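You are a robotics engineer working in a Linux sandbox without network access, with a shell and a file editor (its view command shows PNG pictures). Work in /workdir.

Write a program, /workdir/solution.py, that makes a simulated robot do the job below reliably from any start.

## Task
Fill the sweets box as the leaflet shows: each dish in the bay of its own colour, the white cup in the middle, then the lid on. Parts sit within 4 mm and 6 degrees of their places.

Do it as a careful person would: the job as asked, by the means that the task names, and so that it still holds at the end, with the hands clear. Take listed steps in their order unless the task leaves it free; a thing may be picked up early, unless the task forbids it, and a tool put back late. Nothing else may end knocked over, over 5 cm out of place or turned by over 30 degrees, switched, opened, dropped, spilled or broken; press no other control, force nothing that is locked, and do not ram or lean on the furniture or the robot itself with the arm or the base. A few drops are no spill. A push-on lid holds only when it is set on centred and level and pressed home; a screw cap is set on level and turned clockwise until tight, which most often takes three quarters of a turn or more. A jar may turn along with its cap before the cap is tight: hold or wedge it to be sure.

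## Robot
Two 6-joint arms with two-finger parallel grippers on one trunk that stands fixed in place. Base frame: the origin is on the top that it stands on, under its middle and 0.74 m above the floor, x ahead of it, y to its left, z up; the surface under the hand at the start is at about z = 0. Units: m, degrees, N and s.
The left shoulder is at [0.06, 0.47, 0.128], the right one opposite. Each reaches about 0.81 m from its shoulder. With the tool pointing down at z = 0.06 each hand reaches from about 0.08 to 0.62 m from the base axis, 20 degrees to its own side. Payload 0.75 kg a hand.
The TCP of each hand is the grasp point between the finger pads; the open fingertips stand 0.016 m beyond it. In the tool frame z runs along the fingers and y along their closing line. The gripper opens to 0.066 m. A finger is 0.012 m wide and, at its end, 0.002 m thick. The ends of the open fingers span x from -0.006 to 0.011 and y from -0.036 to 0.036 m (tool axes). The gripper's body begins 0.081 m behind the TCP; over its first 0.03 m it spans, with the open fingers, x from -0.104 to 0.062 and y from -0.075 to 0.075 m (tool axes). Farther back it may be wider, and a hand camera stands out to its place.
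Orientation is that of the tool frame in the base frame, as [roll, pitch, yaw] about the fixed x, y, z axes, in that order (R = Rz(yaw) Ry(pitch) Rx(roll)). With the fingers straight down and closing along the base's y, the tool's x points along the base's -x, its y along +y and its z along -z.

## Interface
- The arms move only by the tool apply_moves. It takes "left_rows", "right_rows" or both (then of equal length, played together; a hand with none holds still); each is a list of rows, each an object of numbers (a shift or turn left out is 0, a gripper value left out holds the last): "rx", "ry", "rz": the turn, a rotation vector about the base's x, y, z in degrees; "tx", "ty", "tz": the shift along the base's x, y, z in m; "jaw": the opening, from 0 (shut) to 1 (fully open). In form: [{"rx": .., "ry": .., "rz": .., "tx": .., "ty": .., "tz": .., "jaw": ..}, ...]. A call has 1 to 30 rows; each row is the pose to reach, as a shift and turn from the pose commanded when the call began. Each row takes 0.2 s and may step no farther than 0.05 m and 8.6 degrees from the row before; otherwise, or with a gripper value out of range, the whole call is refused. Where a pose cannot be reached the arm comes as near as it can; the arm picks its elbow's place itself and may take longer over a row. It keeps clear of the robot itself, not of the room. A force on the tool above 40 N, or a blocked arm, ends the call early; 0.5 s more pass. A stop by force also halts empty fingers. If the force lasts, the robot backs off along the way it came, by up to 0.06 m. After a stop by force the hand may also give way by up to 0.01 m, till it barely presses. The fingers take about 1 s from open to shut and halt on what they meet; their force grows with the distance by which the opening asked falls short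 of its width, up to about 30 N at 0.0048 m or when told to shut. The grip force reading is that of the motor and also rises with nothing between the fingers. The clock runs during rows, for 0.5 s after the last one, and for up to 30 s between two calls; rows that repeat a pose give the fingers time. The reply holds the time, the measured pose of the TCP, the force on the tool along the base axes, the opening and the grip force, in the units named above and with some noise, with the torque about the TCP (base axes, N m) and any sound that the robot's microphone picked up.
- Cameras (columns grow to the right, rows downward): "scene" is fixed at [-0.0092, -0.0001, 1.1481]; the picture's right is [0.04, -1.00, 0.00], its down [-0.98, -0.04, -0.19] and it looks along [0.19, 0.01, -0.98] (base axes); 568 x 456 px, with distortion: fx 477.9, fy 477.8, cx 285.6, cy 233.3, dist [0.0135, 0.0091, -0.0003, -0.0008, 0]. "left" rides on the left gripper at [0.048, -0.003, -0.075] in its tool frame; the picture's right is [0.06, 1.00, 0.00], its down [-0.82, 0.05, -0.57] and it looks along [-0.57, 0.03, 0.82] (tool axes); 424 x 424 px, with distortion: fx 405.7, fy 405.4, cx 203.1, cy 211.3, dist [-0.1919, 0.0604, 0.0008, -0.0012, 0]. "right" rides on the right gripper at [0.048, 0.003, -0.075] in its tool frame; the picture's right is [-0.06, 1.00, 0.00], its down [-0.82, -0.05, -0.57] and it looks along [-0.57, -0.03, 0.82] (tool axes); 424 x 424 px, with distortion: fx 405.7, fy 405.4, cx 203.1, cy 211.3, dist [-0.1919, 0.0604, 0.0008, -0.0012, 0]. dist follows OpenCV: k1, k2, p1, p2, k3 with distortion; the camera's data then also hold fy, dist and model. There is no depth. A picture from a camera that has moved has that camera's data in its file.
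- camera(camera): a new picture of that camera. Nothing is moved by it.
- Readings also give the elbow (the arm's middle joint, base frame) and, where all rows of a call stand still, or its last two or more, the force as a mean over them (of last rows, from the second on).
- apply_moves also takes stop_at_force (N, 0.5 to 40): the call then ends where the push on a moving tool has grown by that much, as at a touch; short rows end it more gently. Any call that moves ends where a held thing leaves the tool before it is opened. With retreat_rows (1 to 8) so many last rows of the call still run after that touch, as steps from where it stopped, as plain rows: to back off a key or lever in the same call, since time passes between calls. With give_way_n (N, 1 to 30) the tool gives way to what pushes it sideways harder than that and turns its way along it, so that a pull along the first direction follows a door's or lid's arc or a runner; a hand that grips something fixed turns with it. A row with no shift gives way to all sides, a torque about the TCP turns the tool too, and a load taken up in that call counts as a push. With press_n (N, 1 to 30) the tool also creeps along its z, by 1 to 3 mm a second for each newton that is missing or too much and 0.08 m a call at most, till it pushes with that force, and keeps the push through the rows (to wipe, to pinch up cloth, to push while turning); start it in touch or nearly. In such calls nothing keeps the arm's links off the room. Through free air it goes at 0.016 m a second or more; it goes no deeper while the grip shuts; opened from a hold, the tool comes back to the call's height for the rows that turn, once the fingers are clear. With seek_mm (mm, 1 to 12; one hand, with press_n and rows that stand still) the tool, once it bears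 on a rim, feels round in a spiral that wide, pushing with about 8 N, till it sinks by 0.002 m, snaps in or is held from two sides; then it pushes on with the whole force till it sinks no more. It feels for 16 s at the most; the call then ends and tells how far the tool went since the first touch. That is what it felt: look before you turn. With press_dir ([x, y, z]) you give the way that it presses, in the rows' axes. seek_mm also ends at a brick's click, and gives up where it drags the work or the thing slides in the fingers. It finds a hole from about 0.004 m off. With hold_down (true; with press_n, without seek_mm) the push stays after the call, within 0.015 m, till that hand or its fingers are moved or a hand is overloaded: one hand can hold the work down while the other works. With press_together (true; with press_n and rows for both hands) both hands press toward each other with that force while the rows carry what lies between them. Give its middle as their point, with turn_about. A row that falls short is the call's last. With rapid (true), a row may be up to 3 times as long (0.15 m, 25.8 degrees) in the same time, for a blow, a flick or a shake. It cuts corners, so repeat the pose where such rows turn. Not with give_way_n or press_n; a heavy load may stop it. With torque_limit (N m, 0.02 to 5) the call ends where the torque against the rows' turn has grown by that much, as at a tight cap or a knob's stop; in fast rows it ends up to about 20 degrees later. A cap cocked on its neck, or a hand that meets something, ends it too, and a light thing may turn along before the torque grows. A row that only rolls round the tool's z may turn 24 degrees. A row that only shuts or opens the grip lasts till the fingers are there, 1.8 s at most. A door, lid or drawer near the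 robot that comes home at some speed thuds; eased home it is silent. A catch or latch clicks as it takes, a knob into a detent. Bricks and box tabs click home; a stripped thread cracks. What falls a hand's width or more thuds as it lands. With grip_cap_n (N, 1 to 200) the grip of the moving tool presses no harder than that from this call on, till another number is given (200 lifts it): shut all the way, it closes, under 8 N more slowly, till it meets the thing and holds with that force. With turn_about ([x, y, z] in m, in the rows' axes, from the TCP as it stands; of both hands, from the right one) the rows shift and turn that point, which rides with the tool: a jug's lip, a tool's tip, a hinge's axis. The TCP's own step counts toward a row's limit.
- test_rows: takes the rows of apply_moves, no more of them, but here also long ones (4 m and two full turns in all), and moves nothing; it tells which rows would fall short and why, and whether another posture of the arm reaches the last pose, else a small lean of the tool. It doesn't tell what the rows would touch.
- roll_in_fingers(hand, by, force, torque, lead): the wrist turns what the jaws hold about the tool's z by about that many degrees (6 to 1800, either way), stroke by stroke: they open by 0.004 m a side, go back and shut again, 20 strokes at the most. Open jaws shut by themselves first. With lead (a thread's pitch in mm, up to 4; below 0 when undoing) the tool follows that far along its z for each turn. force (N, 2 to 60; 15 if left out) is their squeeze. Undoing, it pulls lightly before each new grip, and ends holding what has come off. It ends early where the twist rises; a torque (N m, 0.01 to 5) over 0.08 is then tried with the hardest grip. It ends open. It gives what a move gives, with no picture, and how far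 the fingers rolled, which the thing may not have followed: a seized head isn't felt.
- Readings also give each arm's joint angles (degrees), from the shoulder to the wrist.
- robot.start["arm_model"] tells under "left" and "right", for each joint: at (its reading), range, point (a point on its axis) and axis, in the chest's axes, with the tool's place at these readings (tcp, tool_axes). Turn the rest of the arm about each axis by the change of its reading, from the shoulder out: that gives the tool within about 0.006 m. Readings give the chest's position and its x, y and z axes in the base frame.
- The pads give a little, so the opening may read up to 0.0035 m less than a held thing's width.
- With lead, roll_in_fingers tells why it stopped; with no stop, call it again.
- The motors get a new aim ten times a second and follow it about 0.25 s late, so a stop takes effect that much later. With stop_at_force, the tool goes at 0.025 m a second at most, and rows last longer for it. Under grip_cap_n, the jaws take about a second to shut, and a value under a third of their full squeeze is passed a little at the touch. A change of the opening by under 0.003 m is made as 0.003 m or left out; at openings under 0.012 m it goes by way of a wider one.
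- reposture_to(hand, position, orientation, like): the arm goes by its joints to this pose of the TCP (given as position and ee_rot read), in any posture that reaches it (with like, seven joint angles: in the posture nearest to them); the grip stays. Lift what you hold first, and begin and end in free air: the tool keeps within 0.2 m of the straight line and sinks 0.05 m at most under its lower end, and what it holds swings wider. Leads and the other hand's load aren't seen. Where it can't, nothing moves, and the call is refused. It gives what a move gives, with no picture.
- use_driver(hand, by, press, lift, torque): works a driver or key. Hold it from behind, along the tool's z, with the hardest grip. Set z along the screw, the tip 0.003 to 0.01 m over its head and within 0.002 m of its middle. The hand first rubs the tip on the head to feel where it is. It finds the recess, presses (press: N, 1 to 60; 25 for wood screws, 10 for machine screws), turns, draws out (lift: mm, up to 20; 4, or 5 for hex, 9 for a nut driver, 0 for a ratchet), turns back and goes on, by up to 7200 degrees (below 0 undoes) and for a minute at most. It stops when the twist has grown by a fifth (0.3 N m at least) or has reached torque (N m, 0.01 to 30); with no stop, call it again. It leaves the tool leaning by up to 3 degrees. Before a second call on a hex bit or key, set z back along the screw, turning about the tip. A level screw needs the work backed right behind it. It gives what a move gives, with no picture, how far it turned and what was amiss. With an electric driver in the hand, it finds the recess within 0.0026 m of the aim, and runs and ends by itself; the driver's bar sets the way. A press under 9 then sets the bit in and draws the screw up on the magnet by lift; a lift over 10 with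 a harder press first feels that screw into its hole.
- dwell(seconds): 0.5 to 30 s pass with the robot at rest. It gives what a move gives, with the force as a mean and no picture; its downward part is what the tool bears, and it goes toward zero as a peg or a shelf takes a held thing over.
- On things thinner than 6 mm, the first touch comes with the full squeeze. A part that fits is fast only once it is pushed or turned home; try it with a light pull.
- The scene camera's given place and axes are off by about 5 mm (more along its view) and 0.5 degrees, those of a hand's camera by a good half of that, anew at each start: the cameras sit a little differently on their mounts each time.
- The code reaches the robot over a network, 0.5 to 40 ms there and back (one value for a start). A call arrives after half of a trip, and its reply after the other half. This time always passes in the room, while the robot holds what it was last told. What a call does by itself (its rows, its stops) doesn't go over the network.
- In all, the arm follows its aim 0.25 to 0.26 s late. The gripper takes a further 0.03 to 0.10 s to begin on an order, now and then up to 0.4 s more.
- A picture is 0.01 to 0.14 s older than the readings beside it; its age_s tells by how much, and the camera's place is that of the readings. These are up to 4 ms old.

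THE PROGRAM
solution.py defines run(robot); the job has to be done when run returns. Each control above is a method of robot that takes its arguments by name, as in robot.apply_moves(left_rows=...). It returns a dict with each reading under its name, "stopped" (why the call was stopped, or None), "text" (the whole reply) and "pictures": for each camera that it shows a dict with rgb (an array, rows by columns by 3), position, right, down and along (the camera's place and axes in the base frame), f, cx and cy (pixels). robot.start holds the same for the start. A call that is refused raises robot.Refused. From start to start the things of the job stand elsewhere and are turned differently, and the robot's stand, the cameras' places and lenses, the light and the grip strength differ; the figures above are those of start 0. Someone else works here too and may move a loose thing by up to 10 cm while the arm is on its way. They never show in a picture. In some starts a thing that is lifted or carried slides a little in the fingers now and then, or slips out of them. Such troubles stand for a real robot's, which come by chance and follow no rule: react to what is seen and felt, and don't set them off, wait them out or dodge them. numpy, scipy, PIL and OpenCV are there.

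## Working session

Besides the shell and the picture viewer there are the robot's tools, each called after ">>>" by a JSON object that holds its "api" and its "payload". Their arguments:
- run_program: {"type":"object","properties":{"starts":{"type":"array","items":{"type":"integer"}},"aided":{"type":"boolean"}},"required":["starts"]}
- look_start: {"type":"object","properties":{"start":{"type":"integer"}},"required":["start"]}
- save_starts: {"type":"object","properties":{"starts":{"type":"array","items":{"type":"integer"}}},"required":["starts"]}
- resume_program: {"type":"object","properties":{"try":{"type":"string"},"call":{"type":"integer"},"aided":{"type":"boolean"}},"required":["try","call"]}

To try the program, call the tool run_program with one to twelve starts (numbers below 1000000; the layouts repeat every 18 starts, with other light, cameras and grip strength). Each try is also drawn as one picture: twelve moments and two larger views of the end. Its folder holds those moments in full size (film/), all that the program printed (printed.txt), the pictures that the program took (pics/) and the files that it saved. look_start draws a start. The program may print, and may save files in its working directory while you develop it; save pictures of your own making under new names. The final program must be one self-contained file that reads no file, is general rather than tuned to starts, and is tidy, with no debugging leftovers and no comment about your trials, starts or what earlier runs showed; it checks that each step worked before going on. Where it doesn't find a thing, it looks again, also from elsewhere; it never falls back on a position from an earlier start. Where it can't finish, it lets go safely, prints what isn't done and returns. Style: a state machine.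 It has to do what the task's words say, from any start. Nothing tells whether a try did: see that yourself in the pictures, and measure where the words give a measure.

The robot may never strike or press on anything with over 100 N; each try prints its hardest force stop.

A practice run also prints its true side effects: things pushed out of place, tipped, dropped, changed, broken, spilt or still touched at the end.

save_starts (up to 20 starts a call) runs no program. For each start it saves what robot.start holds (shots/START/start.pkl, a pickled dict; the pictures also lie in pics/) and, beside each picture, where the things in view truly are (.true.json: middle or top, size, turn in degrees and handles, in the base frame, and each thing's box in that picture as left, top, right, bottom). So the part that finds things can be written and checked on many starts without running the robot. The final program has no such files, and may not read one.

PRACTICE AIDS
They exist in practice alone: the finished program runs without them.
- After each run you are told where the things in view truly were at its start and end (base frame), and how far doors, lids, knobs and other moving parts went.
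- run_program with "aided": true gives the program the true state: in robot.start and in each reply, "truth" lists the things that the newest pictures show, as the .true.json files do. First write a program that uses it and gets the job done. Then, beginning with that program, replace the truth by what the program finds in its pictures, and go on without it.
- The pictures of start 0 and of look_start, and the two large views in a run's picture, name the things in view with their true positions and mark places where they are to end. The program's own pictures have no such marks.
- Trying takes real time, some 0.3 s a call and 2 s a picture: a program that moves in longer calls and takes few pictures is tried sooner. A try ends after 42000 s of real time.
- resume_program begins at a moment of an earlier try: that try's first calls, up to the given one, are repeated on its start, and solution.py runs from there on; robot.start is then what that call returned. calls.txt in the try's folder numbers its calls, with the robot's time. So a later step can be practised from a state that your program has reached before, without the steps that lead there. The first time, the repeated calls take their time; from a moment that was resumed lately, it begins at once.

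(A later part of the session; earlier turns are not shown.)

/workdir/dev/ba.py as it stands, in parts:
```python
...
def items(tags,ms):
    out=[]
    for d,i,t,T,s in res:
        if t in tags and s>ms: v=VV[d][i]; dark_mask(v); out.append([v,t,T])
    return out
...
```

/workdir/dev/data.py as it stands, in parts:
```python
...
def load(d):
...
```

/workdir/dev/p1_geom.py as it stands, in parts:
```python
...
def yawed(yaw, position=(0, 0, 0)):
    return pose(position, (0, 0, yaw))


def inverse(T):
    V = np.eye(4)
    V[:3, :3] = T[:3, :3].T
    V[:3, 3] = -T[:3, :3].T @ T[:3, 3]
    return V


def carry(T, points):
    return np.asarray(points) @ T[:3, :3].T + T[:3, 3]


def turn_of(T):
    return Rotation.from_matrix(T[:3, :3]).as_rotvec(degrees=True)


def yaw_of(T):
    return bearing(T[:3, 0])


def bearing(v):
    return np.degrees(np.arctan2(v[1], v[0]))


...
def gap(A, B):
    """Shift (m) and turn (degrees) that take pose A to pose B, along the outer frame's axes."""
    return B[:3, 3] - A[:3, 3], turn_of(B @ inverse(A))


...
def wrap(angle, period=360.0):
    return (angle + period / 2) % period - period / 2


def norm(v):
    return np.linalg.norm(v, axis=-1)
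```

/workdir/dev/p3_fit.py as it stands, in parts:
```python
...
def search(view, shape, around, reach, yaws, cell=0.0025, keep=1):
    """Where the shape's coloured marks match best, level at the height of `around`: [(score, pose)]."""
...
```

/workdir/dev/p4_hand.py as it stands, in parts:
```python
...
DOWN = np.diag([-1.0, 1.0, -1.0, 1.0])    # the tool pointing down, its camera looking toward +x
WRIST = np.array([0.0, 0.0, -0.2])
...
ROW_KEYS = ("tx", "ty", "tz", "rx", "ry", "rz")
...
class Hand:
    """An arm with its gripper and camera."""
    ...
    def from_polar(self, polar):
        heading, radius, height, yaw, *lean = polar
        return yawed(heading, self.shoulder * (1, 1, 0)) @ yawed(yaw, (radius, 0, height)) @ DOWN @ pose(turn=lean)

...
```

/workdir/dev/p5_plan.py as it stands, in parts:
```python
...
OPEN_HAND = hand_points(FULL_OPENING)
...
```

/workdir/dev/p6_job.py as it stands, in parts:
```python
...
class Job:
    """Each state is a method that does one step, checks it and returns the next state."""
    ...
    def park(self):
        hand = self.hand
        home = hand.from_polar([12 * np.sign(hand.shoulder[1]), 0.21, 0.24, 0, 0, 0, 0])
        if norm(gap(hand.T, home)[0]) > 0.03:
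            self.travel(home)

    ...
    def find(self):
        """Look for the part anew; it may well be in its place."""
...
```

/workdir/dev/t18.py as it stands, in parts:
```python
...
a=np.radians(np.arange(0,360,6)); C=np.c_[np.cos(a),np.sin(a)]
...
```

```bash
cd /workdir; awk '/STATE choose white/{f=1} f' runs/010_start2/notes.txt | cut -c1-150 | head -150
```

```text
1031 STATE choose white right 394.40
1032 plan white right 0.00 [0.0, 0.0, 0.0] seat
1033 STATE preview white right 394.40
1039 track box 0.98 599 moved [3.8, -3.4, 0.7] [-0.2, -0.1, -0.0]
1041 STATE approach white right 399.30
1049 track white 0.98 195 moved [-3.8, 0.2, -1.6] [0.1, -0.1, -1.0]
1051 off 0.02 [8.6, 16.0, -49.9] [-0.1, 0.1, -1.0]
1055 track white 1.00 290 moved [1.5, -2.2, 0.2] [-0.2, -0.3, -1.1]
1057 off 0.02 [1.7, -1.1, 3.6] [1.2, -1.0, -0.9]
1061 track white 0.99 323 moved [0.7, -0.1, -0.1] [-0.1, -0.1, -0.1]
1063 off 0 [1.9, -1.0, -6.8] [0.5, -0.7, -0.5]
1067 track white 0.99 322 moved [-0.1, 0.0, -0.1] [-0.0, -0.0, -0.0]
1069 off 0 [2.0, -0.9, -6.7] [0.5, -0.7, -0.5]
1073 track white 0.99 323 moved [0.0, 0.0, -0.0] [0.0, -0.0, -0.0]
1075 off 0 [2.0, -0.8, -6.6] [0.5, -0.7, -0.5]
1079 track white 1.00 325 moved [-0.0, 0.1, 0.0] [0.0, 0.0, 0.0]
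1081 off 0 [2.0, -0.7, -6.5] [0.5, -0.7, -0.5]
1085 track white 0.99 324 moved [-0.0, -0.1, 0.2] [0.0, -0.0, -0.0]
1087 off 0 [1.9, -0.7, -6.2] [0.6, -0.7, -0.5]
1091 track white 0.99 327 moved [0.1, 0.1, 0.1] [-0.1, 0.0, 0.0]
1093 off 0 [2.0, -0.7, -6.0] [0.6, -0.7, -0.5]
1097 track white 0.98 324 moved [-0.1, -0.0, -0.0] [0.0, -0.0, 0.0]
1099 off 0 [2.0, -0.6, -5.9] [0.6, -0.7, -0.5]
1103 track white 0.99 325 moved [0.0, 0.1, -0.0] [-0.0, -0.0, -0.0]
1105 off 0 [2.0, -0.5, -5.9] [0.6, -0.8, -0.5]
1108 STATE choose white right 417.20
1109 plan white right 0.00 [0.0, 0.0, 0.0] seat
1110 STATE preview white right 417.20
1118 track box 0.98 607 moved [-0.0, 0.3, 0.3] [-0.2, -0.1, -0.0]
1120 STATE approach white right 424.90
1128 track white 1.00 198 moved [-2.5, 2.0, -1.0] [0.4, 0.5, 1.2]
1130 off 0.02 [9.6, 18.5, -47.0] [0.6, 0.4, 1.0]
1134 track white 1.00 280 moved [1.9, -1.8, 0.9] [-0.3, -0.4, -1.0]
1136 off 0.02 [2.5, -1.7, 1.9] [0.9, -1.2, -0.6]
1140 track white 1.00 274 moved [-0.0, -0.0, -0.3] [0.0, 0.2, 0.1]
1142 off 0.02 [-0.9, 0.2, -1.8] [-0.4, 0.7, -0.1]
1146 track white 0.99 322 moved [0.4, -0.3, 0.3] [-0.1, -0.2, -0.3]
1148 off 0 [1.9, -0.2, -6.8] [0.4, -0.6, -0.6]
1152 track white 0.99 321 moved [-0.0, -0.0, 0.0] [0.0, -0.0, -0.0]
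1154 off 0 [2.0, -0.1, -6.7] [0.4, -0.6, -0.7]
1158 track white 0.98 320 moved [0.0, 0.1, -0.0] [-0.0, -0.0, 0.0]
1160 off 0 [2.0, 0.0, -6.6] [0.4, -0.6, -0.6]
1164 track white 0.99 321 moved [-0.0, -0.0, 0.0] [0.0, -0.0, -0.1]
1166 off 0 [2.1, 0.1, -6.5] [0.4, -0.6, -0.7]
1170 track white 0.99 322 moved [0.1, -0.0, 0.0] [0.0, 0.0, 0.0]
1172 off 0 [2.2, 0.1, -6.4] [0.4, -0.6, -0.6]
1176 track white 0.98 320 moved [-0.1, -0.0, -0.0] [-0.1, -0.0, -0.0]
1178 off 0 [2.2, 0.2, -6.3] [0.4, -0.6, -0.7]
1182 track white 0.99 326 moved [0.2, 0.4, -0.0] [0.1, 0.1, 0.0]
1184 off 0 [2.3, 0.3, -6.1] [0.4, -0.6, -0.6]
1187 STATE choose white right 442.40
1188 plan white right 0.00 [0.0, 0.0, 0.0] seat
1189 STATE preview white right 442.40
1197 track box 0.98 608 moved [-0.2, -0.1, -0.1] [-0.2, -0.0, 0.0]
1199 STATE approach white right 450.20
1207 track white 1.00 197 moved [-2.1, 2.1, -0.5] [0.2, 0.3, 1.2]
1209 off 0.02 [10.9, 19.3, -48.2] [0.4, 0.2, 1.1]
1213 track white 1.00 292 moved [1.6, -2.2, 0.4] [-0.1, -0.2, -1.0]
1215 off 0.02 [2.3, -1.3, 3.9] [1.4, -0.9, -0.7]
1219 track white 1.00 268 moved [0.2, 0.1, -0.1] [-0.1, 0.1, 0.2]
1221 off 0.02 [-0.7, -0.8, -2.6] [-0.6, 0.6, -0.2]
1225 track white 0.99 322 moved [0.2, -0.4, 0.1] [0.0, -0.2, -0.3]
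1227 off 0 [1.6, -1.3, -6.6] [0.5, -0.4, -0.2]
1231 track white 0.99 323 moved [-0.0, -0.0, -0.0] [-0.0, -0.0, -0.0]
1233 off 0 [1.6, -0.9, -6.4] [0.6, -0.4, -0.2]
1237 track white 0.99 324 moved [0.0, 0.0, -0.0] [-0.0, 0.1, -0.0]
1239 off 0 [1.7, -0.8, -6.3] [0.6, -0.5, -0.2]
1243 track white 0.99 325 moved [-0.4, 0.1, -0.1] [0.0, -0.0, -0.0]
1245 off 0 [1.7, -0.7, -6.2] [0.6, -0.5, -0.2]
1249 track white 0.99 325 moved [-0.0, -0.0, 0.1] [0.0, 0.0, 0.0]
1251 off 0 [1.8, -0.6, -6.1] [0.6, -0.4, -0.2]
1255 track white 0.98 323 moved [0.0, -0.0, -0.0] [-0.1, -0.0, -0.0]
1257 off 0 [1.8, -0.5, -6.0] [0.6, -0.5, -0.2]
1261 track white 0.99 324 moved [-0.0, -0.0, 0.0] [0.0, -0.0, 0.0]
1263 off 0 [1.9, -0.4, -5.9] [0.7, -0.5, -0.2]
1266 STATE choose white right 467.90
1267 plan white right 0.00 [0.0, 0.0, 0.0] seat
1268 STATE preview white right 467.90
1276 track box 0.99 615 moved [-0.1, -0.4, 0.3] [-0.3, -0.0, -0.1]
1278 STATE approach white right 475.70
1286 track white 1.00 198 moved [-1.7, 2.2, -0.5] [0.2, 0.4, 1.1]
1288 off 0.02 [10.7, 17.8, -47.9] [0.0, 0.4, 0.9]
1292 track white 1.00 291 moved [1.6, -1.9, 0.5] [-0.1, -0.3, -1.0]
1294 off 0.02 [1.4, -1.2, 3.5] [1.3, -1.0, -0.6]
1298 track white 0.99 321 moved [0.5, -0.0, 0.2] [-0.1, -0.0, -0.2]
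1300 off 0 [3.3, -0.1, -6.8] [0.9, -0.8, -0.7]
1304 track white 0.98 320 moved [-0.1, -0.0, -0.0] [-0.0, -0.0, 0.0]
1306 off 0 [3.3, -0.1, -6.8] [0.9, -0.8, -0.7]
1310 track white 0.99 323 moved [0.0, -0.0, -0.0] [-0.0, -0.0, 0.0]
1312 off 0 [3.3, 0.0, -6.7] [0.9, -0.8, -0.7]
1316 track white 0.99 322 moved [-0.1, -0.0, -0.0] [0.0, 0.0, -0.0]
1318 off 0 [3.4, 0.1, -6.6] [0.9, -0.8, -0.7]
1322 track white 0.99 321 moved [0.1, -0.0, -0.0] [0.0, 0.0, -0.0]
1324 off 0 [3.4, 0.2, -6.5] [0.9, -0.8, -0.7]
1328 track white 0.99 321 moved [0.0, 0.1, 0.0] [0.0, -0.0, 0.0]
1330 off 0 [3.5, 0.2, -6.4] [0.9, -0.8, -0.6]
1334 track white 1.00 325 moved [0.0, -0.2, -0.0] [-0.0, -0.0, -0.0]
1336 off 0 [3.5, 0.3, -6.3] [1.0, -0.8, -0.7]
1340 track white 0.98 320 moved [-0.1, 0.1, 0.1] [0.0, 0.0, 0.0]
1342 off 0 [3.5, 0.4, -6.3] [1.0, -0.8, -0.6]
1345 STATE choose white right 492.80
1346 plan white right 0.00 [0.0, 0.0, 0.0] seat
1347 STATE preview white right 492.80
1355 track box 0.97 606 moved [0.1, 0.3, -0.2] [-0.2, -0.1, 0.0]
1357 STATE approach white right 500.60
1365 track white 1.00 199 moved [-2.1, 1.9, -0.7] [0.1, 0.3, 1.1]
1367 off 0.02 [10.7, 17.4, -47.1] [0.3, 0.4, 1.1]
1371 track white 1.00 290 moved [1.8, -1.6, 0.6] [-0.1, -0.3, -1.0]
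1373 off 0.02 [2.3, -0.3, 3.5] [1.1, -1.3, -0.2]
1377 track white 0.99 320 moved [0.1, -0.4, -0.1] [-0.1, -0.1, -0.2]
1379 off 0 [3.1, -1.2, -7.1] [0.8, -0.5, -1.2]
1383 track white 0.99 321 moved [0.1, -0.0, 0.0] [0.0, 0.0, -0.0]
1385 off 0 [3.1, -1.1, -6.9] [0.9, -0.5, -1.2]
1389 track white 0.99 321 moved [-0.1, 0.1, -0.1] [-0.0, -0.0, -0.0]
1391 off 0 [3.2, -1.0, -6.9] [0.8, -0.5, -1.2]
1395 track white 1.00 323 moved [-0.1, -0.0, 0.0] [0.0, -0.0, 0.0]
1397 off 0 [3.2, -1.0, -6.8] [0.8, -0.6, -1.2]
1401 track white 0.99 323 moved [0.1, -0.0, 0.0] [0.0, 0.0, -0.0]
1403 off 0 [3.3, -0.9, -6.6] [0.9, -0.5, -1.2]
1407 track white 0.99 323 moved [-0.0, -0.0, 0.1] [-0.1, -0.1, -0.0]
1409 off 0 [3.3, -0.8, -6.6] [0.9, -0.6, -1.2]
1413 track white 0.99 323 moved [0.0, 0.3, -0.0] [-0.0, 0.1, 0.0]
1415 off 0 [3.3, -0.8, -6.5] [0.9, -0.6, -1.2]
1419 track white 0.98 321 moved [0.0, -0.0, -0.0] [0.0, 0.0, -0.0]
1421 off 0 [3.3, -0.7, -6.4] [0.9, -0.6, -1.3]
1424 STATE choose white right 517.70
1425 plan white right 0.00 [0.0, 0.0, 0.0] seat
1426 STATE preview white right 517.70
1434 track box 0.99 608 moved [0.2, -0.2, -0.0] [-0.2, -0.1, 0.0]
1436 STATE approach white right 525.50
1444 track white 1.00 197 moved [-2.1, 2.0, -0.7] [0.2, 0.3, 1.2]
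1446 off 0.02 [10.6, 18.9, -47.0] [0.5, 0.1, 1.6]
1450 track white 1.00 288 moved [1.9, -1.6, 1.0] [-0.2, -0.2, -0.9]
1452 off 0.02 [2.2, -0.7, 3.4] [1.0, -0.9, -0.9]
1456 track white 0.99 321 moved [0.4, -0.5, -0.1] [0.0, -0.1, -0.2]
1458 off 0 [3.7, -0.9, -6.7] [0.7, -0.8, -0.7]
1462 track white 0.98 320 moved [-0.0, 0.0, -0.1] [0.0, -0.0, -0.0]
1464 off 0 [3.7, -0.8, -6.6] [0.7, -0.8, -0.7]
1468 track white 0.99 323 moved [-0.0, -0.0, 0.0] [-0.1, 0.0, 0.0]
1470 off 0 [3.8, -0.7, -6.5] [0.8, -0.8, -0.6]
1474 track white 0.99 323 moved [0.0, -0.0, -0.0] [0.0, -0.0, -0.0]
1476 off 0 [3.8, -0.6, -6.4] [0.8, -0.8, -0.7]
1480 track white 0.98 319 moved [-0.1, 0.1, -0.0] [0.0, -0.0, 0.0]
1482 off 0 [3.8, -0.6, -6.3] [0.8, -0.8, -0.7]
1486 track white 0.99 324 moved [-0.1, 0.1, 0.0] [0.0, -0.0, 0.0]
1488 off 0 [3.8, -0.5, -6.2] [0.8, -0.8, -0.7]
1492 track white 0.99 323 moved [0.0, -0.0, 0.1] [0.0, -0.0, 0.0]
1494 off 0 [3.8, -0.4, -6.1] [0.8, -0.8, -0.6]
1498 track white 0.98 319 moved [0.0, 0.1, -0.0] [-0.0, -0.0, -0.0]
1500 off 0 [3.9, -0.3, -6.1] [0.8, -0.9, -0.7]
```

```bash
cd /workdir/dev; python - <<'E'
import pickle,numpy as np
L=pickle.load(open('/workdir/runs/010_start2/log.pkl','rb'))
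for i in range(1041,1110):
    e=L[i]
    if e[0]=='move': r=e[4]; print(i,{k:round(v*(1000 if k[0]=='t' else 1),1) for k,v in e[2].items()},e[3],r['right_position'],r['right_wrist_force'],r['right_joint angles'],r['stopped'])
print(L[1058][4]['text'])
print(L[1062+2][4]['text'] if L[1064][0]=='move' else L[1064][0])
E
python show.py 010_start2 1048,1054,1060,1102 1.0
```

```text
1042 {'tx': -0.6, 'ty': -0.7, 'tz': 19.0, 'rx': -0.8, 'ry': 0.7, 'rz': 0.1} 3 [0.3578, -0.0623, 0.1209] [-8.9, -11.6, -2.2] [52.6, 32.3, 0.0, 63.4, 3.1, 85.7, -34.0] None
1044 {'tx': -193.0, 'ty': -310.7, 'tz': 4.4, 'rx': 1.2, 'ry': -12.8, 'rz': 0.4} 21 [0.166, -0.3704, 0.1323] [6.3, 3.9, 2.5] [51.2, -47.6, 0.0, 146.3, -6.1, 73.1, -34.6] None
1046 {'tx': -1.7, 'ty': -2.1, 'tz': -12.6, 'rx': -0.3, 'ry': -0.1, 'rz': -0.1} 3 [0.1628, -0.373, 0.1213] [0.5, -2.2, 3.5] [52.0, -47.8, 0.0, 148.6, -6.5, 71.5, -33.3] None
1052 {'tx': 8.5, 'ty': 15.8, 'tz': -53.8, 'rx': -1.7, 'ry': 1.2, 'rz': -1.0} 7 [0.1712, -0.3579, 0.0679] [0.4, -0.7, 5.4] [53.8, -36.1, 0.0, 154.0, -8.1, 56.7, -27.9] None
1058 {'tx': 7.2, 'ty': -1.6, 'tz': -17.8, 'rx': 1.1, 'ry': -1.0, 'rz': -1.3} 4 [0.1765, -0.358, 0.0568] [-1.6, -0.1, 4.9] [52.1, -34.3, 0.0, 155.5, -8.4, 52.5, -28.4] None
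1064 {'tx': 1.9, 'ty': -1.0, 'tz': -6.8, 'rx': 0.4, 'ry': -0.6, 'rz': -0.8} 2 [0.1764, -0.3581, 0.0566] [-1.3, 0.5, 5.1] [52.1, -34.3, 0.0, 155.5, -8.4, 52.4, -28.4] None
1070 {'tx': 2.0, 'ty': -0.9, 'tz': -6.7, 'rx': 0.3, 'ry': -0.7, 'rz': -0.5} 2 [0.1764, -0.3582, 0.0565] [-1.5, 1.0, 4.8] [52.1, -34.3, 0.0, 155.5, -8.4, 52.4, -28.4] None
1076 {'tx': 2.0, 'ty': -0.8, 'tz': -6.6, 'rx': 0.4, 'ry': -0.7, 'rz': -0.5} 2 [0.1763, -0.3582, 0.0564] [-2.0, 0.3, 4.4] [52.1, -34.3, 0.0, 155.6, -8.4, 52.4, -28.4] None
1082 {'tx': 2.0, 'ty': -0.7, 'tz': -6.5, 'rx': 0.4, 'ry': -0.7, 'rz': -0.5} 2 [0.1764, -0.3583, 0.0563] [-0.8, -1.1, 5.8] [52.1, -34.2, 0.0, 155.6, -8.4, 52.3, -28.4] None
1088 {'tx': 1.9, 'ty': -0.7, 'tz': -6.2, 'rx': 0.4, 'ry': -0.7, 'rz': -0.6} 2 [0.1764, -0.3583, 0.0562] [0.1, -0.1, 5.1] [52.1, -34.2, 0.0, 155.6, -8.4, 52.3, -28.4] None
1094 {'tx': 2.0, 'ty': -0.7, 'tz': -6.0, 'rx': 0.4, 'ry': -0.7, 'rz': -0.6} 2 [0.1763, -0.3584, 0.0561] [-1.1, -0.9, 4.3] [52.1, -34.2, 0.0, 155.6, -8.5, 52.3, -28.4] None
1100 {'tx': 2.0, 'ty': -0.6, 'tz': -5.9, 'rx': 0.5, 'ry': -0.7, 'rz': -0.6} 2 [0.1763, -0.3584, 0.056] [0.1, -1.8, 4.5] [52.1, -34.2, 0.0, 155.6, -8.5, 52.3, -28.4] None
1106 {'tx': 2.0, 'ty': -0.5, 'tz': -5.9, 'rx': 0.4, 'ry': -0.7, 'rz': -0.6} 2 [0.1762, -0.3585, 0.0559] [-1.0, -0.6, 5.1] [52.1, -34.2, 0.0, 155.6, -8.5, 52.3, -28.4] None
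time_s: 410.2
left_position: [0.2671, 0.5092, 0.243]
left_ee_rot: [177.8, 1.8, -162.8]
left_wrist_force: [0.7, -0.1, 0.2]
left_torque: [0.01, -0.01, 0.0]
left_width: 0.0659
left_grasp_force: 0.0
left_joint angles: [-8.4, -29.0, 0.0, 114.6, -2.4, 93.0, 8.6]
left_elbow: [-0.0329, 0.456, 0.4189]
right_position: [0.1765, -0.358, 0.0568]
right_ee_rot: [-170.8, 1.9, -94.6]
right_wrist_force: [-1.6, -0.1, 4.9]
right_torque: [-0.24, 0.27, -0.12]
right_width: 0.0659
right_grasp_force: 0.1
right_joint angles: [52.1, -34.3, 0.0, 155.5, -8.4, 52.5, -28.4]
right_elbow: [-0.014, -0.5651, 0.4089]
right hand out of reach, approached as far as the arm can: row 3 (row 3: the arm would meet the robot's body; short by 0.004 m and 0.0 degrees)
right joints allow a turn about the tool's z of: [70.0, 0.0]
chest position: [-0.0, 0.0001, 0.1279]
chest axes: [[1.0, 0.0, 0.0], [0.0, 1.0, 0.0], [0.0, 0.0, 1.0]]
time_s: 411.2
left_position: [0.2671, 0.5092, 0.243]
left_ee_rot: [177.8, 1.8, -162.8]
left_wrist_force: [0.7, 0.3, -0.1]
left_torque: [0.0, -0.01, -0.02]
left_width: 0.0659
left_grasp_force: 0.1
left_joint angles: [-8.4, -29.0, 0.0, 114.6, -2.4, 93.0, 8.6]
left_elbow: [-0.0329, 0.456, 0.4189]
right_position: [0.1764, -0.3581, 0.0566]
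right_ee_rot: [-170.8, 1.9, -94.6]
right_wrist_force: [-1.3, 0.5, 5.1]
right_torque: [-0.25, 0.27, -0.1]
right_width: 0.0659
right_grasp_force: 0.1
right_joint angles: [52.1, -34.3, 0.0, 155.5, -8.4, 52.4, -28.4]
right_elbow: [-0.013, -0.565, 0.409]
right hand out of reach, approached as far as the arm can: row 2 (row 2: the arm would meet the robot's body; short by 0.006 m and 1.0 degrees)
right joints allow a turn about the tool's z of: [70.0, 0.0]
chest position: [-0.0, 0.0001, 0.1279]
chest axes: [[1.0, 0.0, 0.0], [0.0, 1.0, 0.0], [0.0, 0.0, 1.0]]
```

View /tmp/a.png

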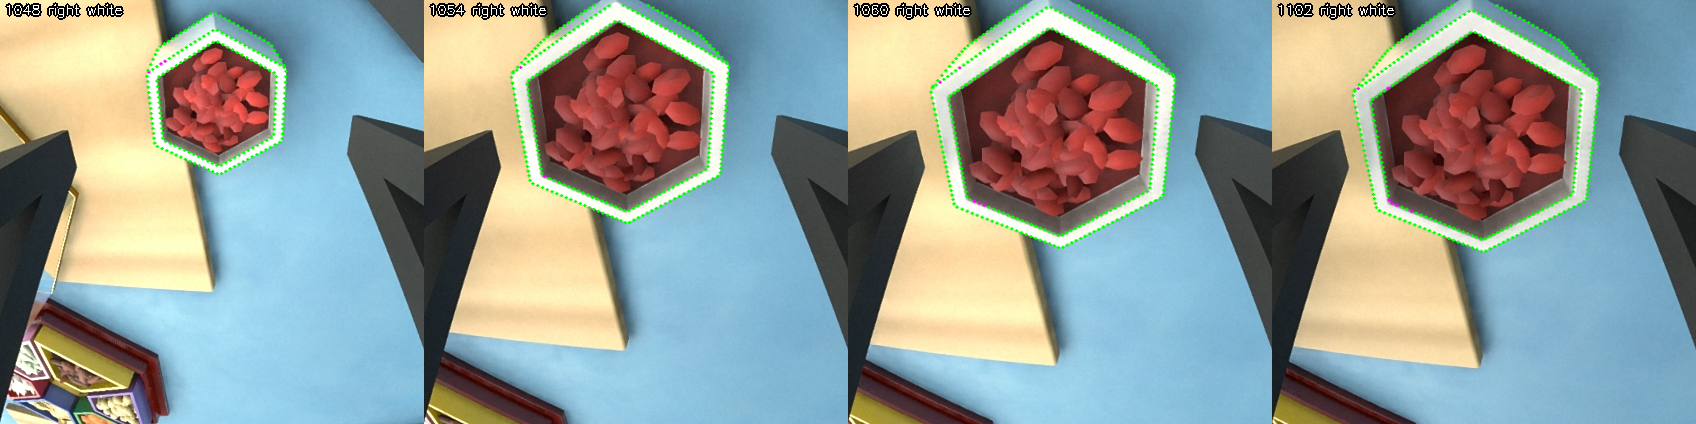

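```bash
cd /workdir; cat > solution.py <<'E'
import sys; sys.path.insert(0,'/workdir/dev')
from p6_job import *
def run(robot):
    print({k:(v if k=='range' else None) for k,v in robot.start['arm_model']['right'].items()})
    h=Hand(robot,'right')
    def rows(Ts):
        return [dict(zip(ROW_KEYS,map(float,np.concatenate(gap(h.read_pose,T))))) for T in Ts]
    for Ts in ([h.from_polar([40,r,0.05,0,0,0,0]) for r in (0.3,0.2,0.17,0.15,0.12,0.2,0.7)],[h.from_polar([40,0.3,0.05,0,0,0,0])],[h.from_polar([40,0.3,0.05,y,0,0,0]) for y in (0,90,150,170,-170)]):
        r=robot.test_rows(right_rows=rows(Ts))
        print({k:v for k,v in r.items() if k!='pictures'})
E
cd dev; python - <<'E'
import pickle,glob,collections,re
for d in sorted(glob.glob('/workdir/runs/0[01][09]_*')):
    L=pickle.load(open(d+'/log.pkl','rb')); C=collections.Counter()
    for e in L:
        if e[0]=='move':
            for l in e[4]['text'].split('\n'):
                if not re.match(r'(time_s|left_|right_|chest)',l): C[re.sub(r'-?[\d.]+','#',l)]+=1
    print(d[-10:],dict(C))
print(L[3][4].keys() if L[3][0]=='move' else '')
E
```

```text
009_start0 {"left joints allow a turn about the tool's z of: [#, #]": 164, "right joints allow a turn about the tool's z of: [#, #]": 138}
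009_start1 {"left joints allow a turn about the tool's z of: [#, #]": 155, "right joints allow a turn about the tool's z of: [#, #]": 68}
009_start2 {"left joints allow a turn about the tool's z of: [#, #]": 136, "right joints allow a turn about the tool's z of: [#, #]": 121}
010_start0 {"left joints allow a turn about the tool's z of: [#, #]": 163, "right joints allow a turn about the tool's z of: [#, #]": 76, 'left hand out of reach, approached as far as the arm can: row # (row #: the arm is stretched; short by # m and # degrees)': 2}
010_start1 {"left joints allow a turn about the tool's z of: [#, #]": 159, "right joints allow a turn about the tool's z of: [#, #]": 80, 'left hand out of reach, approached as far as the arm can: row # (row #: the arm is stretched; short by # m and # degrees)': 1}
010_start2 {"left joints allow a turn about the tool's z of: [#, #]": 123, "right joints allow a turn about the tool's z of: [#, #]": 221, "right hand out of reach, approached as far as the arm can: row # (row #: the arm would meet the robot's body; short by # m and # degrees)": 78}
010_start3 {"left joints allow a turn about the tool's z of: [#, #]": 155, "right joints allow a turn about the tool's z of: [#, #]": 83, 'left hand out of reach, approached as far as the arm can: row # (row #: the arm is stretched; short by # m and # degrees)': 1}
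dict_keys(['stopped', 'text', 'time_s', 'left_position', 'left_ee_rot', 'left_wrist_force', 'left_torque', 'left_width', 'left_grasp_force', 'left_joint angles', 'left_elbow', 'right_position', 'right_ee_rot', 'right_wrist_force', 'right_torque', 'right_width', 'right_grasp_force', 'right_joint angles', 'right_elbow', "left joints allow a turn about the tool's z of", 'chest position', 'chest axes', 'pictures'])
```

>>> {"api": "run_program", "payload": {"starts": [0], "aided": true}}

```text
start 0: the program ran to its end; ended at 0 s after 3 calls; force stops 0; side effects: none; picture: runs/011_start0/film.png
truly, at the start (base frame, m): lacquer sweets box middle [0.323, -0.035, 0.01], turned -88.0 degrees; candied coconut dish middle [0.125, 0.288, 0.015], turned -54.0 degrees; candied ginger dish middle [0.121, 0.142, 0.015], turned -93.0 degrees; candied kumquat dish middle [0.405, 0.188, 0.025], turned 90.0 degrees; candied lotus seed dish middle [0.284, 0.409, 0.02], turned -20.0 degrees; candied tamarind dish middle [0.427, 0.322, 0.025], turned 68.0 degrees; candied winter melon dish middle [0.266, 0.219, 0.025], turned -158.0 degrees; melon seed cup middle [0.408, -0.207, 0.032], turned 98.0 degrees; sweets box lid middle [0.31, -0.415, 0.05], turned -176.0 degrees; sweet dish board middle [0.325, 0.25, 0.005], turned -90.0 degrees; sweets box leaflet middle [0.615, 0.011, 0.133], turned -91.0 degrees; sweets lid board middle [0.302, -0.325, 0.005], turned -82.0 degrees
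truly, at the end (base frame, m): lacquer sweets box middle [0.323, -0.035, 0.01], turned -88.0 degrees; candied coconut dish middle [0.125, 0.288, 0.015], turned -54.0 degrees; candied ginger dish middle [0.121, 0.142, 0.015], turned -93.0 degrees; candied kumquat dish middle [0.405, 0.188, 0.025], turned 90.0 degrees; candied lotus seed dish middle [0.284, 0.409, 0.02], turned -20.0 degrees; candied tamarind dish middle [0.427, 0.322, 0.025], turned 68.0 degrees; candied winter melon dish middle [0.266, 0.219, 0.025], turned -158.0 degrees; melon seed cup middle [0.408, -0.207, 0.032], turned 98.0 degrees; sweets box lid middle [0.31, -0.415, 0.05], turned -176.0 degrees; sweet dish board middle [0.325, 0.25, 0.005], turned -90.0 degrees; sweets box leaflet middle [0.615, 0.011, 0.133], turned -91.0 degrees; sweets lid board middle [0.302, -0.325, 0.005], turned -82.0 degrees
': 0, 'foot_top_z': [0.0, 0.01]}, {'name': 'sweets box leaflet', 'centre': [0.615, 0.011, 0.133], 'size': [0.42, 0.193, 0.265], 'yaw': -91.0, 'tilt': 0, 'foot_top_z': [0.0, 0.265]}, {'name': 'sweets lid board', 'centre': [0.302, -0.325, 0.005], 'size': [0.26, 0.3, 0.01], 'yaw': -82.0, 'tilt': 0, 'foot_top_z': [0.0, 0.01]}]}
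{'stopped': None, 'text': 'right hand would fall short: row 3, 4, 5 (row 3: joint 6 at its end (1 is at the shoulder); short by 0.002 m and 35.0 degrees; another posture of the arm reaches the last pose)', 'right hand would fall short': 'row 3, 4, 5 (row 3: joint 6 at its end (1 is at the shoulder); short by 0.002 m and 35.0 degrees; another posture of the arm reaches the last pose)', 'truth': [{'name': 'lacquer sweets box', 'centre': [0.323, -0.035, 0.01], 'size': [0.218, 0.189, 0.02], 'yaw': -88.0, 'tilt': 0, 'foot_top_z': [0.0, 0.02]}, {'name': 'candied coconut dish', 'centre': [0.125, 0.288, 0.015], 'size': [0.088, 0.051, 0.03], 'yaw': -54.0, 'tilt': 0, 'foot_top_z': [0.0, 0.03]}, {'name': 'candied ginger dish', 'centre': [0.121, 0.142, 0.015], 'size': [0.088, 0.051, 0.03], 'yaw': -93.0, 'tilt': 0, 'foot_top_z': [0.0, 0.03]}, {'name': 'candied kumquat dish', 'centre': [0.405, 0.188, 0.025], 'size': [0.088, 0.051, 0.03], 'yaw': 90.0, 'tilt': 0, 'foot_top_z': [0.01, 0.04]}, {'name': 'candied lotus seed dish', 'centre': [0.284, 0.409, 0.02], 'size': [0.088, 0.051, 0.03], 'yaw': -20.0, 'tilt': 12, 'foot_top_z': [0.0, 0.04]}, {'name': 'candied tamarind dish', 'centre': [0.427, 0.322, 0.025], 'size': [0.088, 0.051, 0.03], 'yaw': 68.0, 'tilt': 0, 'foot_top_z': [0.01, 0.04]}, {'name': 'candied winter melon dish', 'centre': [0.266, 0.219, 0.025], 'size': [0.088, 0.051, 0.03], 'yaw': -158.0, 'tilt': 0, 'foot_top_z': [0.01, 0.04]}, {'name': 'melon seed cup', 'centre': [0.408, -0.207, 0.032], 'size': [0.059, 0.051, 0.043], 'yaw': 98.0, 'tilt': 0, 'foot_top_z': [0.01, 0.053]}, {'name': 'sweets box lid', 'centre': [0.31, -0.415, 0.05], 'size': [0.211, 0.182, 0.079], 'yaw': -176.0, 'tilt': 0, 'foot_top_z': [0.01, 0.089]}, {'name': 'sweet dish board', 'centre': [0.325, 0.25, 0.005],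 'size': [0.26, 0.3, 0.01], 'yaw': -90.0, 'tilt': 0, 'foot_top_z': [0.0, 0.01]}, {'name': 'sweets box leaflet', 'centre': [0.615, 0.011, 0.133], 'size': [0.42, 0.193, 0.265], 'yaw': -91.0, 'tilt': 0, 'foot_top_z': [0.0, 0.265]}, {'name': 'sweets lid board', 'centre': [0.302, -0.325, 0.005], 'size': [0.26, 0.3, 0.01], 'yaw': -82.0, 'tilt': 0, 'foot_top_z': [0.0, 0.01]}]}
```

```bash
cd /workdir; sed "s/, 'truth'.*//" runs/011_start0/printed.txt | cut -c1-900; python - <<'E'
import pickle,numpy as np
S=pickle.load(open('/workdir/shots/0/start.pkl','rb')); print(S['arm_model']['right']); print(S['arm_model']['left']['range'])
E
```

```text
{'at': None, 'range': [[-175.0, 175.0], [-104.0, 70.0], [0.0, 0.0], [2.0, 178.0], [-175.0, 175.0], [-105.0, 126.0], [-175.0, 175.0]], 'point': None, 'axis': None, 'slides': None, 'tcp': None, 'tool_axes': None}
{'stopped': None, 'text': "right hand would fall short: row 5, 7 (row 5: the arm would meet the robot's body; short by 0.007 m and 0.0 degrees; no clear posture reaches the last pose from here)", 'right hand would fall short': "row 5, 7 (row 5: the arm would meet the robot's body; short by 0.007 m and 0.0 degrees; no clear posture reaches the last pose from here)"
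{'stopped': None, 'text': 'every row is in reach', 'every row is in reach': ''
{'stopped': None, 'text': 'right hand would fall short: row 3, 4, 5 (row 3: joint 6 at its end (1 is at the shoulder); short by 0.002 m and 35.0 degrees; another posture of the arm reaches the last pose)', 'right hand would fall short': 'row 3, 4, 5 (row 3: joint 6 at its end (1 is at the shoulder); short by 0.002 m and 35.0 degrees; another posture of the arm reaches the last pose)'
{'at': [62.2, 29.01, 0.0, 46.08, 0.07, 105.96, 61.89], 'range': [[-175.0, 175.0], [-104.0, 70.0], [0.0, 0.0], [2.0, 178.0], [-175.0, 175.0], [-105.0, 126.0], [-175.0, 175.0]], 'point': [[0.06, -0.47, -0.048], [0.06, -0.47, 0.0], [0.06, -0.47, 0.0], [0.1521, -0.2952, 0.2335], [0.2423, -0.1243, 0.285], [0.2873, -0.0388, 0.3107], [0.2863, -0.0404, 0.206]], 'axis': [[0.0, 0.0, 1.0], [-0.8846, 0.4664, 0.0], [0.0, 0.0, 0.0], [-0.8846, 0.4664, 0.0], [0.4507, 0.8548, 0.2573], [-0.8847, 0.4661, 0.0012], [-0.0096, -0.0157, -0.9998]], 'slides': [False, False, False, False, False, False, False], 'tcp': [0.2855, -0.0419, 0.111], 'tool_axes': [[-1.0, -0.0048, 0.0088], [-0.0049, 0.9999, -0.0156], [-0.0088, -0.0157, -0.9998]]}
[[-175.0, 175.0], [-104.0, 70.0], [0.0, 0.0], [2.0, 178.0], [-175.0, 175.0], [-105.0, 126.0], [-175.0, 175.0]]
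```

```bash
cd /workdir; cat > solution.py <<'E'
import sys,re; sys.path.insert(0,'/workdir/dev')
from p6_job import *
def run(robot):
    job=Job(robot)
    for h in job.hands:
        job.hand=h; job.park()
    out=[]
    rng=np.random.default_rng(0)
    for k in range(420):
        h=job.hands[k%2]; sg=1 if h.side=='right' else -1
        head=sg*rng.uniform(-10,85); z=rng.choice([0.03,0.045,0.06,0.09,0.13]); yaw=rng.uniform(-155,155); lean=[rng.uniform(-14,14),rng.uniform(-30,30),0]
        radii=np.arange(0.28,0.075,-0.008)
        Ts=[h.from_polar([head,0.3,0.1,yaw*t,0,0,0]) for t in (0,0.5,1)]+[h.from_polar([head,r,z,yaw,*lean]) for r in radii]
        r=robot.test_rows(**{h.side+'_rows':[dict(zip(ROW_KEYS,map(float,np.concatenate(gap(h.read_pose,T))))) for T in Ts]})
        out.append((h.side,Ts,r['text']))
    pickle.dump(out,open('probe.pkl','wb'))
E
```

```text
(no output)
```

>>> {"api": "run_program", "payload": {"starts": [0], "aided": true}}

```text
start 0: the program ran to its end; ended at 13 s after 422 calls; force stops 0; side effects: none; picture: runs/012_start0/film.png
truly, at the start (base frame, m): lacquer sweets box middle [0.323, -0.035, 0.01], turned -88.0 degrees; candied coconut dish middle [0.125, 0.288, 0.015], turned -54.0 degrees; candied ginger dish middle [0.121, 0.142, 0.015], turned -93.0 degrees; candied kumquat dish middle [0.405, 0.188, 0.025], turned 90.0 degrees; candied lotus seed dish middle [0.284, 0.409, 0.02], turned -20.0 degrees; candied tamarind dish middle [0.427, 0.322, 0.025], turned 68.0 degrees; candied winter melon dish middle [0.266, 0.219, 0.025], turned -158.0 degrees; melon seed cup middle [0.408, -0.207, 0.032], turned 98.0 degrees; sweets box lid middle [0.31, -0.415, 0.05], turned -176.0 degrees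; sweet dish board middle [0.325, 0.25, 0.005], turned -90.0 degrees; sweets box leaflet middle [0.615, 0.011, 0.133], turned -91.0 degrees; sweets lid board middle [0.302, -0.325, 0.005], turned -82.0 degrees
truly, at the end (base frame, m): lacquer sweets box middle [0.323, -0.035, 0.01], turned -88.0 degrees; candied coconut dish middle [0.125, 0.288, 0.015], turned -54.0 degrees; candied ginger dish middle [0.121, 0.142, 0.015], turned -93.0 degrees; candied kumquat dish middle [0.405, 0.188, 0.025], turned 90.0 degrees; candied lotus seed dish middle [0.284, 0.409, 0.02], turned -20.0 degrees; candied tamarind dish middle [0.427, 0.322, 0.025], turned 68.0 degrees; candied winter melon dish middle [0.266, 0.219, 0.025], turned -158.0 degrees; melon seed cup middle [0.408, -0.207, 0.032], turned 98.0 degrees; sweets box lid middle [0.31, -0.415, 0.05], turned -176.0 degrees; sweets lid board middle [0.302, -0.325, 0.005], turned -82.0 degrees; sweet dish board middle [0.325, 0.25, 0.005], turned -90.0 degrees
```

```bash
cd /workdir/dev; cat > t28.py <<'E'
import pickle,re,collections
from p6_job import *
from PIL import Image
P=pickle.load(open('/workdir/runs/012_start0/probe.pkl','rb'))
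print(collections.Counter(re.sub(r'-?[\d.]+','#',t[t.find('('):].split(';')[0]) for _,_,t in P))
print([t for _,_,t in P[:4]])
rows=[]
for side,Ts,t in P:
    m=re.search(r'\(row (\d+): (.*?);',t)
    sh=np.array([0.06,0.47 if side=='left' else -0.47,0.128])
    k=int(m.group(1))-1 if m else len(Ts)-1
    T=Ts[k]; o=T[:3,3]-sh; w=carry(T,WRIST)-sh
    yaw=wrap(yaw_of(T@DOWN)-bearing(o))
    rows.append((k,m.group(2) if m else 'ok',norm(o[:2]),T[2,3],yaw,norm(w[:2]),norm(w),w[2],side,T,sh))
pickle.dump(rows,open('/tmp/rows.pkl','wb'))
im=np.full((900,1600,3),255,np.uint8)
cols={0.03:(255,0,0),0.045:(255,140,0),0.06:(0,160,0),0.09:(0,0,255),0.13:(0,0,0)}
for k,why,r,z,yaw,wr,wn,wz,side,T,sh in rows:
    c=cols.get(round(z,3),(200,200,200)); f=-1 if 'body' in why else 1
    cv2.circle(im,(int(400+yaw*2.4),int(900-r*3000)),4,c,f); cv2.circle(im,(int(1200+yaw*2.4),int(900-wr*3000)),4,c,f)
for r in (0.05,0.1,0.15,0.2,0.25): cv2.line(im,(0,int(900-r*3000)),(1600,int(900-r*3000)),(200,200,200)); cv2.putText(im,str(r),(0,int(900-r*3000)),0,0.5,(0,0,0))
Image.fromarray(im).save('/tmp/a.png')
E
python t28.py
```

```text
Counter({"(row #: the arm would meet the robot's body": 356, '(row #: joint # at its end (# is at the shoulder)': 39, 'h': 25})
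['left hand would fall short: row 3, 4, 5, 6, 7, 8, 9, 10, 11, 12, 13, 14, 15, 16, 17, 18, 19, 20, 21, 22, 23, 24, 25, 26, 27, 28, 29 (row 3: joint 6 at its end (1 is at the shoulder); short by 0.001 m and 42.0 degrees; no clear posture reaches the last pose from here)', "right hand would fall short: row 20, 21, 22, 23, 24, 25, 26, 27, 28, 29 (row 20: the arm would meet the robot's body; short by 0.008 m and 0.0 degrees; no clear posture reaches the last pose from here)", 'left hand would fall short: row 3, 4, 5, 6, 7, 8, 9, 10, 11, 12, 13, 14, 15, 16, 17, 18, 19, 20, 21, 22, 23, 24, 25, 26, 27, 28, 29 (row 3: joint 6 at its end (1 is at the shoulder); short by 0.002 m and 31.0 degrees; no clear posture reaches the last pose from here)', 'every row is in reach']
```

View /tmp/a.png

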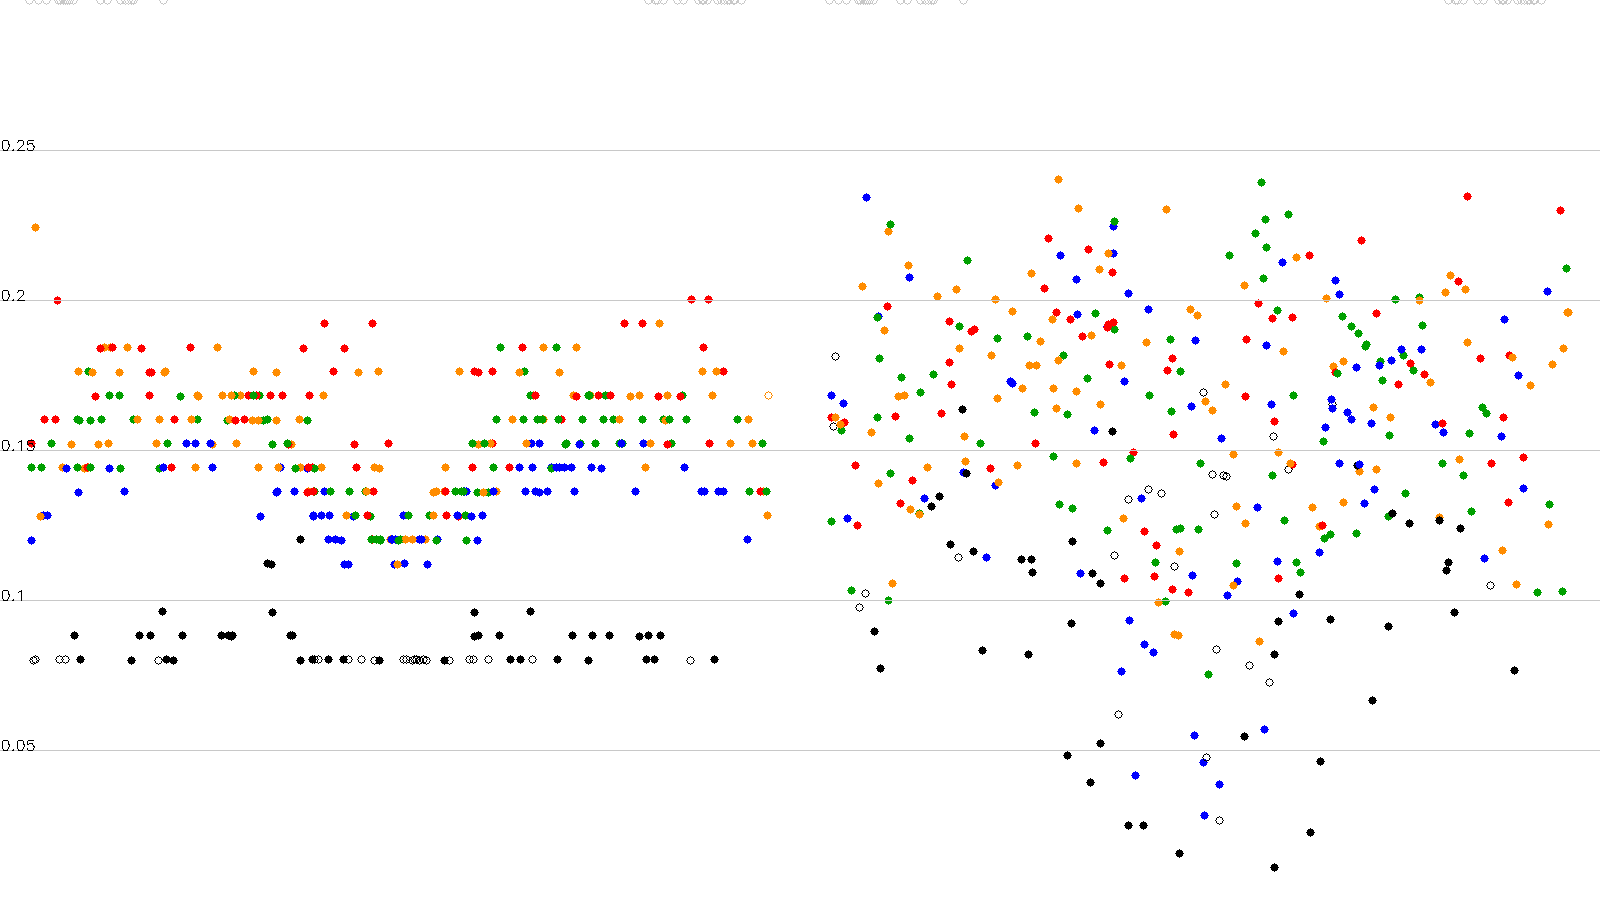

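```bash
cd /workdir/dev; cat > t29.py <<'E'
from p6_job import *
rows=[r for r in pickle.load(open('/tmp/rows.pkl','rb')) if 'body' in r[1]]
pts=OPEN_HAND[0]
for h in (0.1,0.11,0.12,0.128,0.14,0.15,0.17):
    d=[]
    for r in rows:
        P=carry(r[9],pts)-r[10]*(1,1,0); P[:,2]=np.maximum(P[:,2]-h,0); d.append(norm(P).min())
    d=np.array(d); print(h,np.percentile(d,[0,5,25,50,75,95,99,100]).round(3))
h=0.128
d=[]
for r in rows:
    P=carry(r[9],pts)-r[10]*(1,1,0); P[:,2]=np.maximum(P[:,2]-h,0); d.append(norm(P).min())
for i in np.argsort(d)[::-1][:14]:
    r=rows[i]; T=r[9]; print(round(d[i],3),r[8],'head',round(bearing(T[:3,3]-r[10])),'r',round(r[2],3),'z',round(r[3],3),'yaw',round(r[4]),'lean',turn_of(inverse(yawed(yaw_of(T@DOWN))@DOWN)@T).round(),'wrist',round(r[5],3),round(r[6],3))
E
python t29.py; cat t13.py; python - <<'E'
import pickle,numpy as np
T=pickle.load(open('/workdir/dev/truth.pkl','rb')); print(type(T), list(T)[:3])
E
```

```text
0.1 [0.036 0.051 0.068 0.083 0.095 0.107 0.113 0.116]
0.11 [0.028 0.046 0.063 0.08  0.092 0.105 0.112 0.116]
0.12 [0.022 0.041 0.059 0.077 0.091 0.102 0.112 0.116]
0.128 [0.02  0.039 0.057 0.075 0.089 0.101 0.111 0.116]
0.14 [0.019 0.034 0.054 0.074 0.087 0.099 0.108 0.115]
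0.15 [0.012 0.031 0.051 0.073 0.085 0.098 0.108 0.115]
0.17 [0.006 0.024 0.049 0.07  0.084 0.098 0.107 0.115]
0.116 right head 27 r 0.144 z 0.09 yaw -139 lean [  5. -29.   1.] wrist 0.234 0.271
0.115 right head -9 r 0.136 z 0.045 yaw -14 lean [-7. 30.  2.] wrist 0.23 0.247
0.114 left head 2 r 0.136 z 0.06 yaw 26 lean [-13.  28.   3.] wrist 0.239 0.261
0.112 right head 9 r 0.136 z 0.06 yaw 23 lean [ 3. 28. -1.] wrist 0.222 0.247
0.11 right head 15 r 0.128 z 0.06 yaw 12 lean [-2. 26.  0.] wrist 0.215 0.242
0.108 right head 47 r 0.152 z 0.03 yaw 112 lean [-12. -27.  -3.] wrist 0.235 0.246
0.107 right head 47 r 0.168 z 0.03 yaw 108 lean [ -6. -14.  -1.] wrist 0.206 0.227
0.106 left head -20 r 0.12 z 0.09 yaw -2 lean [-1. 19.  0.] wrist 0.186 0.24
0.105 right head 51 r 0.136 z 0.06 yaw 37 lean [-4. 30.  1.] wrist 0.228 0.251
0.105 left head -59 r 0.168 z 0.045 yaw -70 lean [ 14. -28.   3.] wrist 0.209 0.226
0.105 left head -79 r 0.136 z 0.06 yaw -36 lean [ 3. 29. -1.] wrist 0.226 0.25
0.105 right head -8 r 0.128 z 0.06 yaw 27 lean [-9. 28.  2.] wrist 0.227 0.25
0.103 right head -2 r 0.144 z 0.06 yaw -129 lean [  3. -30.   1.] wrist 0.225 0.249
0.102 left head 6 r 0.144 z 0.045 yaw -59 lean [14. 29. -3.] wrist 0.24 0.255
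from data import *
from p5_plan import *
import time
class R: pass
for st in range(18):
    v=shot(st,'scene'); r=R(); r.start=v.read; hands=[Hand(r,s) for s in ('left','right')]
    room=Room(); room.overviews=[v]
    tr=dict(v.truth)
    for c in ('left','right'): tr.update(shot(st,c).truth)
    for n,t in tr.items():
        if n in SHAPES: room.poses[n]=true_pose(t)
    out=[]; t0=time.time()
    if 'box' not in room.poses: print(st,'no box'); continue
    for n in PARTS:
        if n not in room.poses: out.append(n+'?'); continue
        for k in range(3):
            p=room.plan(hands,n)
            if p.cost>=IMPOSSIBLE: out.append(n+' IMPOSSIBLE'); break
            lean=turn_of(inverse(yawed(yaw_of(p.grasp@DOWN))@DOWN)@p.grasp)
            out.append(f"{n[:3]}:{p.hand.side[0].upper()}{p.cost:.1f}"+(f"p{lean[1]:.0f}" if abs(lean[1])>1 else '')+(f"r{lean[0]:.0f}" if abs(lean[0])>1 else '')+(f">({p.spot[0,3]:.2f},{p.spot[1,3]:.2f})" if p.spot is not None else ''))
            if p.spot is None: room.seated[n]=p.seat; room.put('box',room.poses['box']); break
            room.poses[n]=p.spot
    print(st,' '.join(out),round(time.time()-t0))
<class 'dict'> [('008_start0', 53, 'red'), ('008_start0', 53, 'purple'), ('008_start0', 53, 'pink')]
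```

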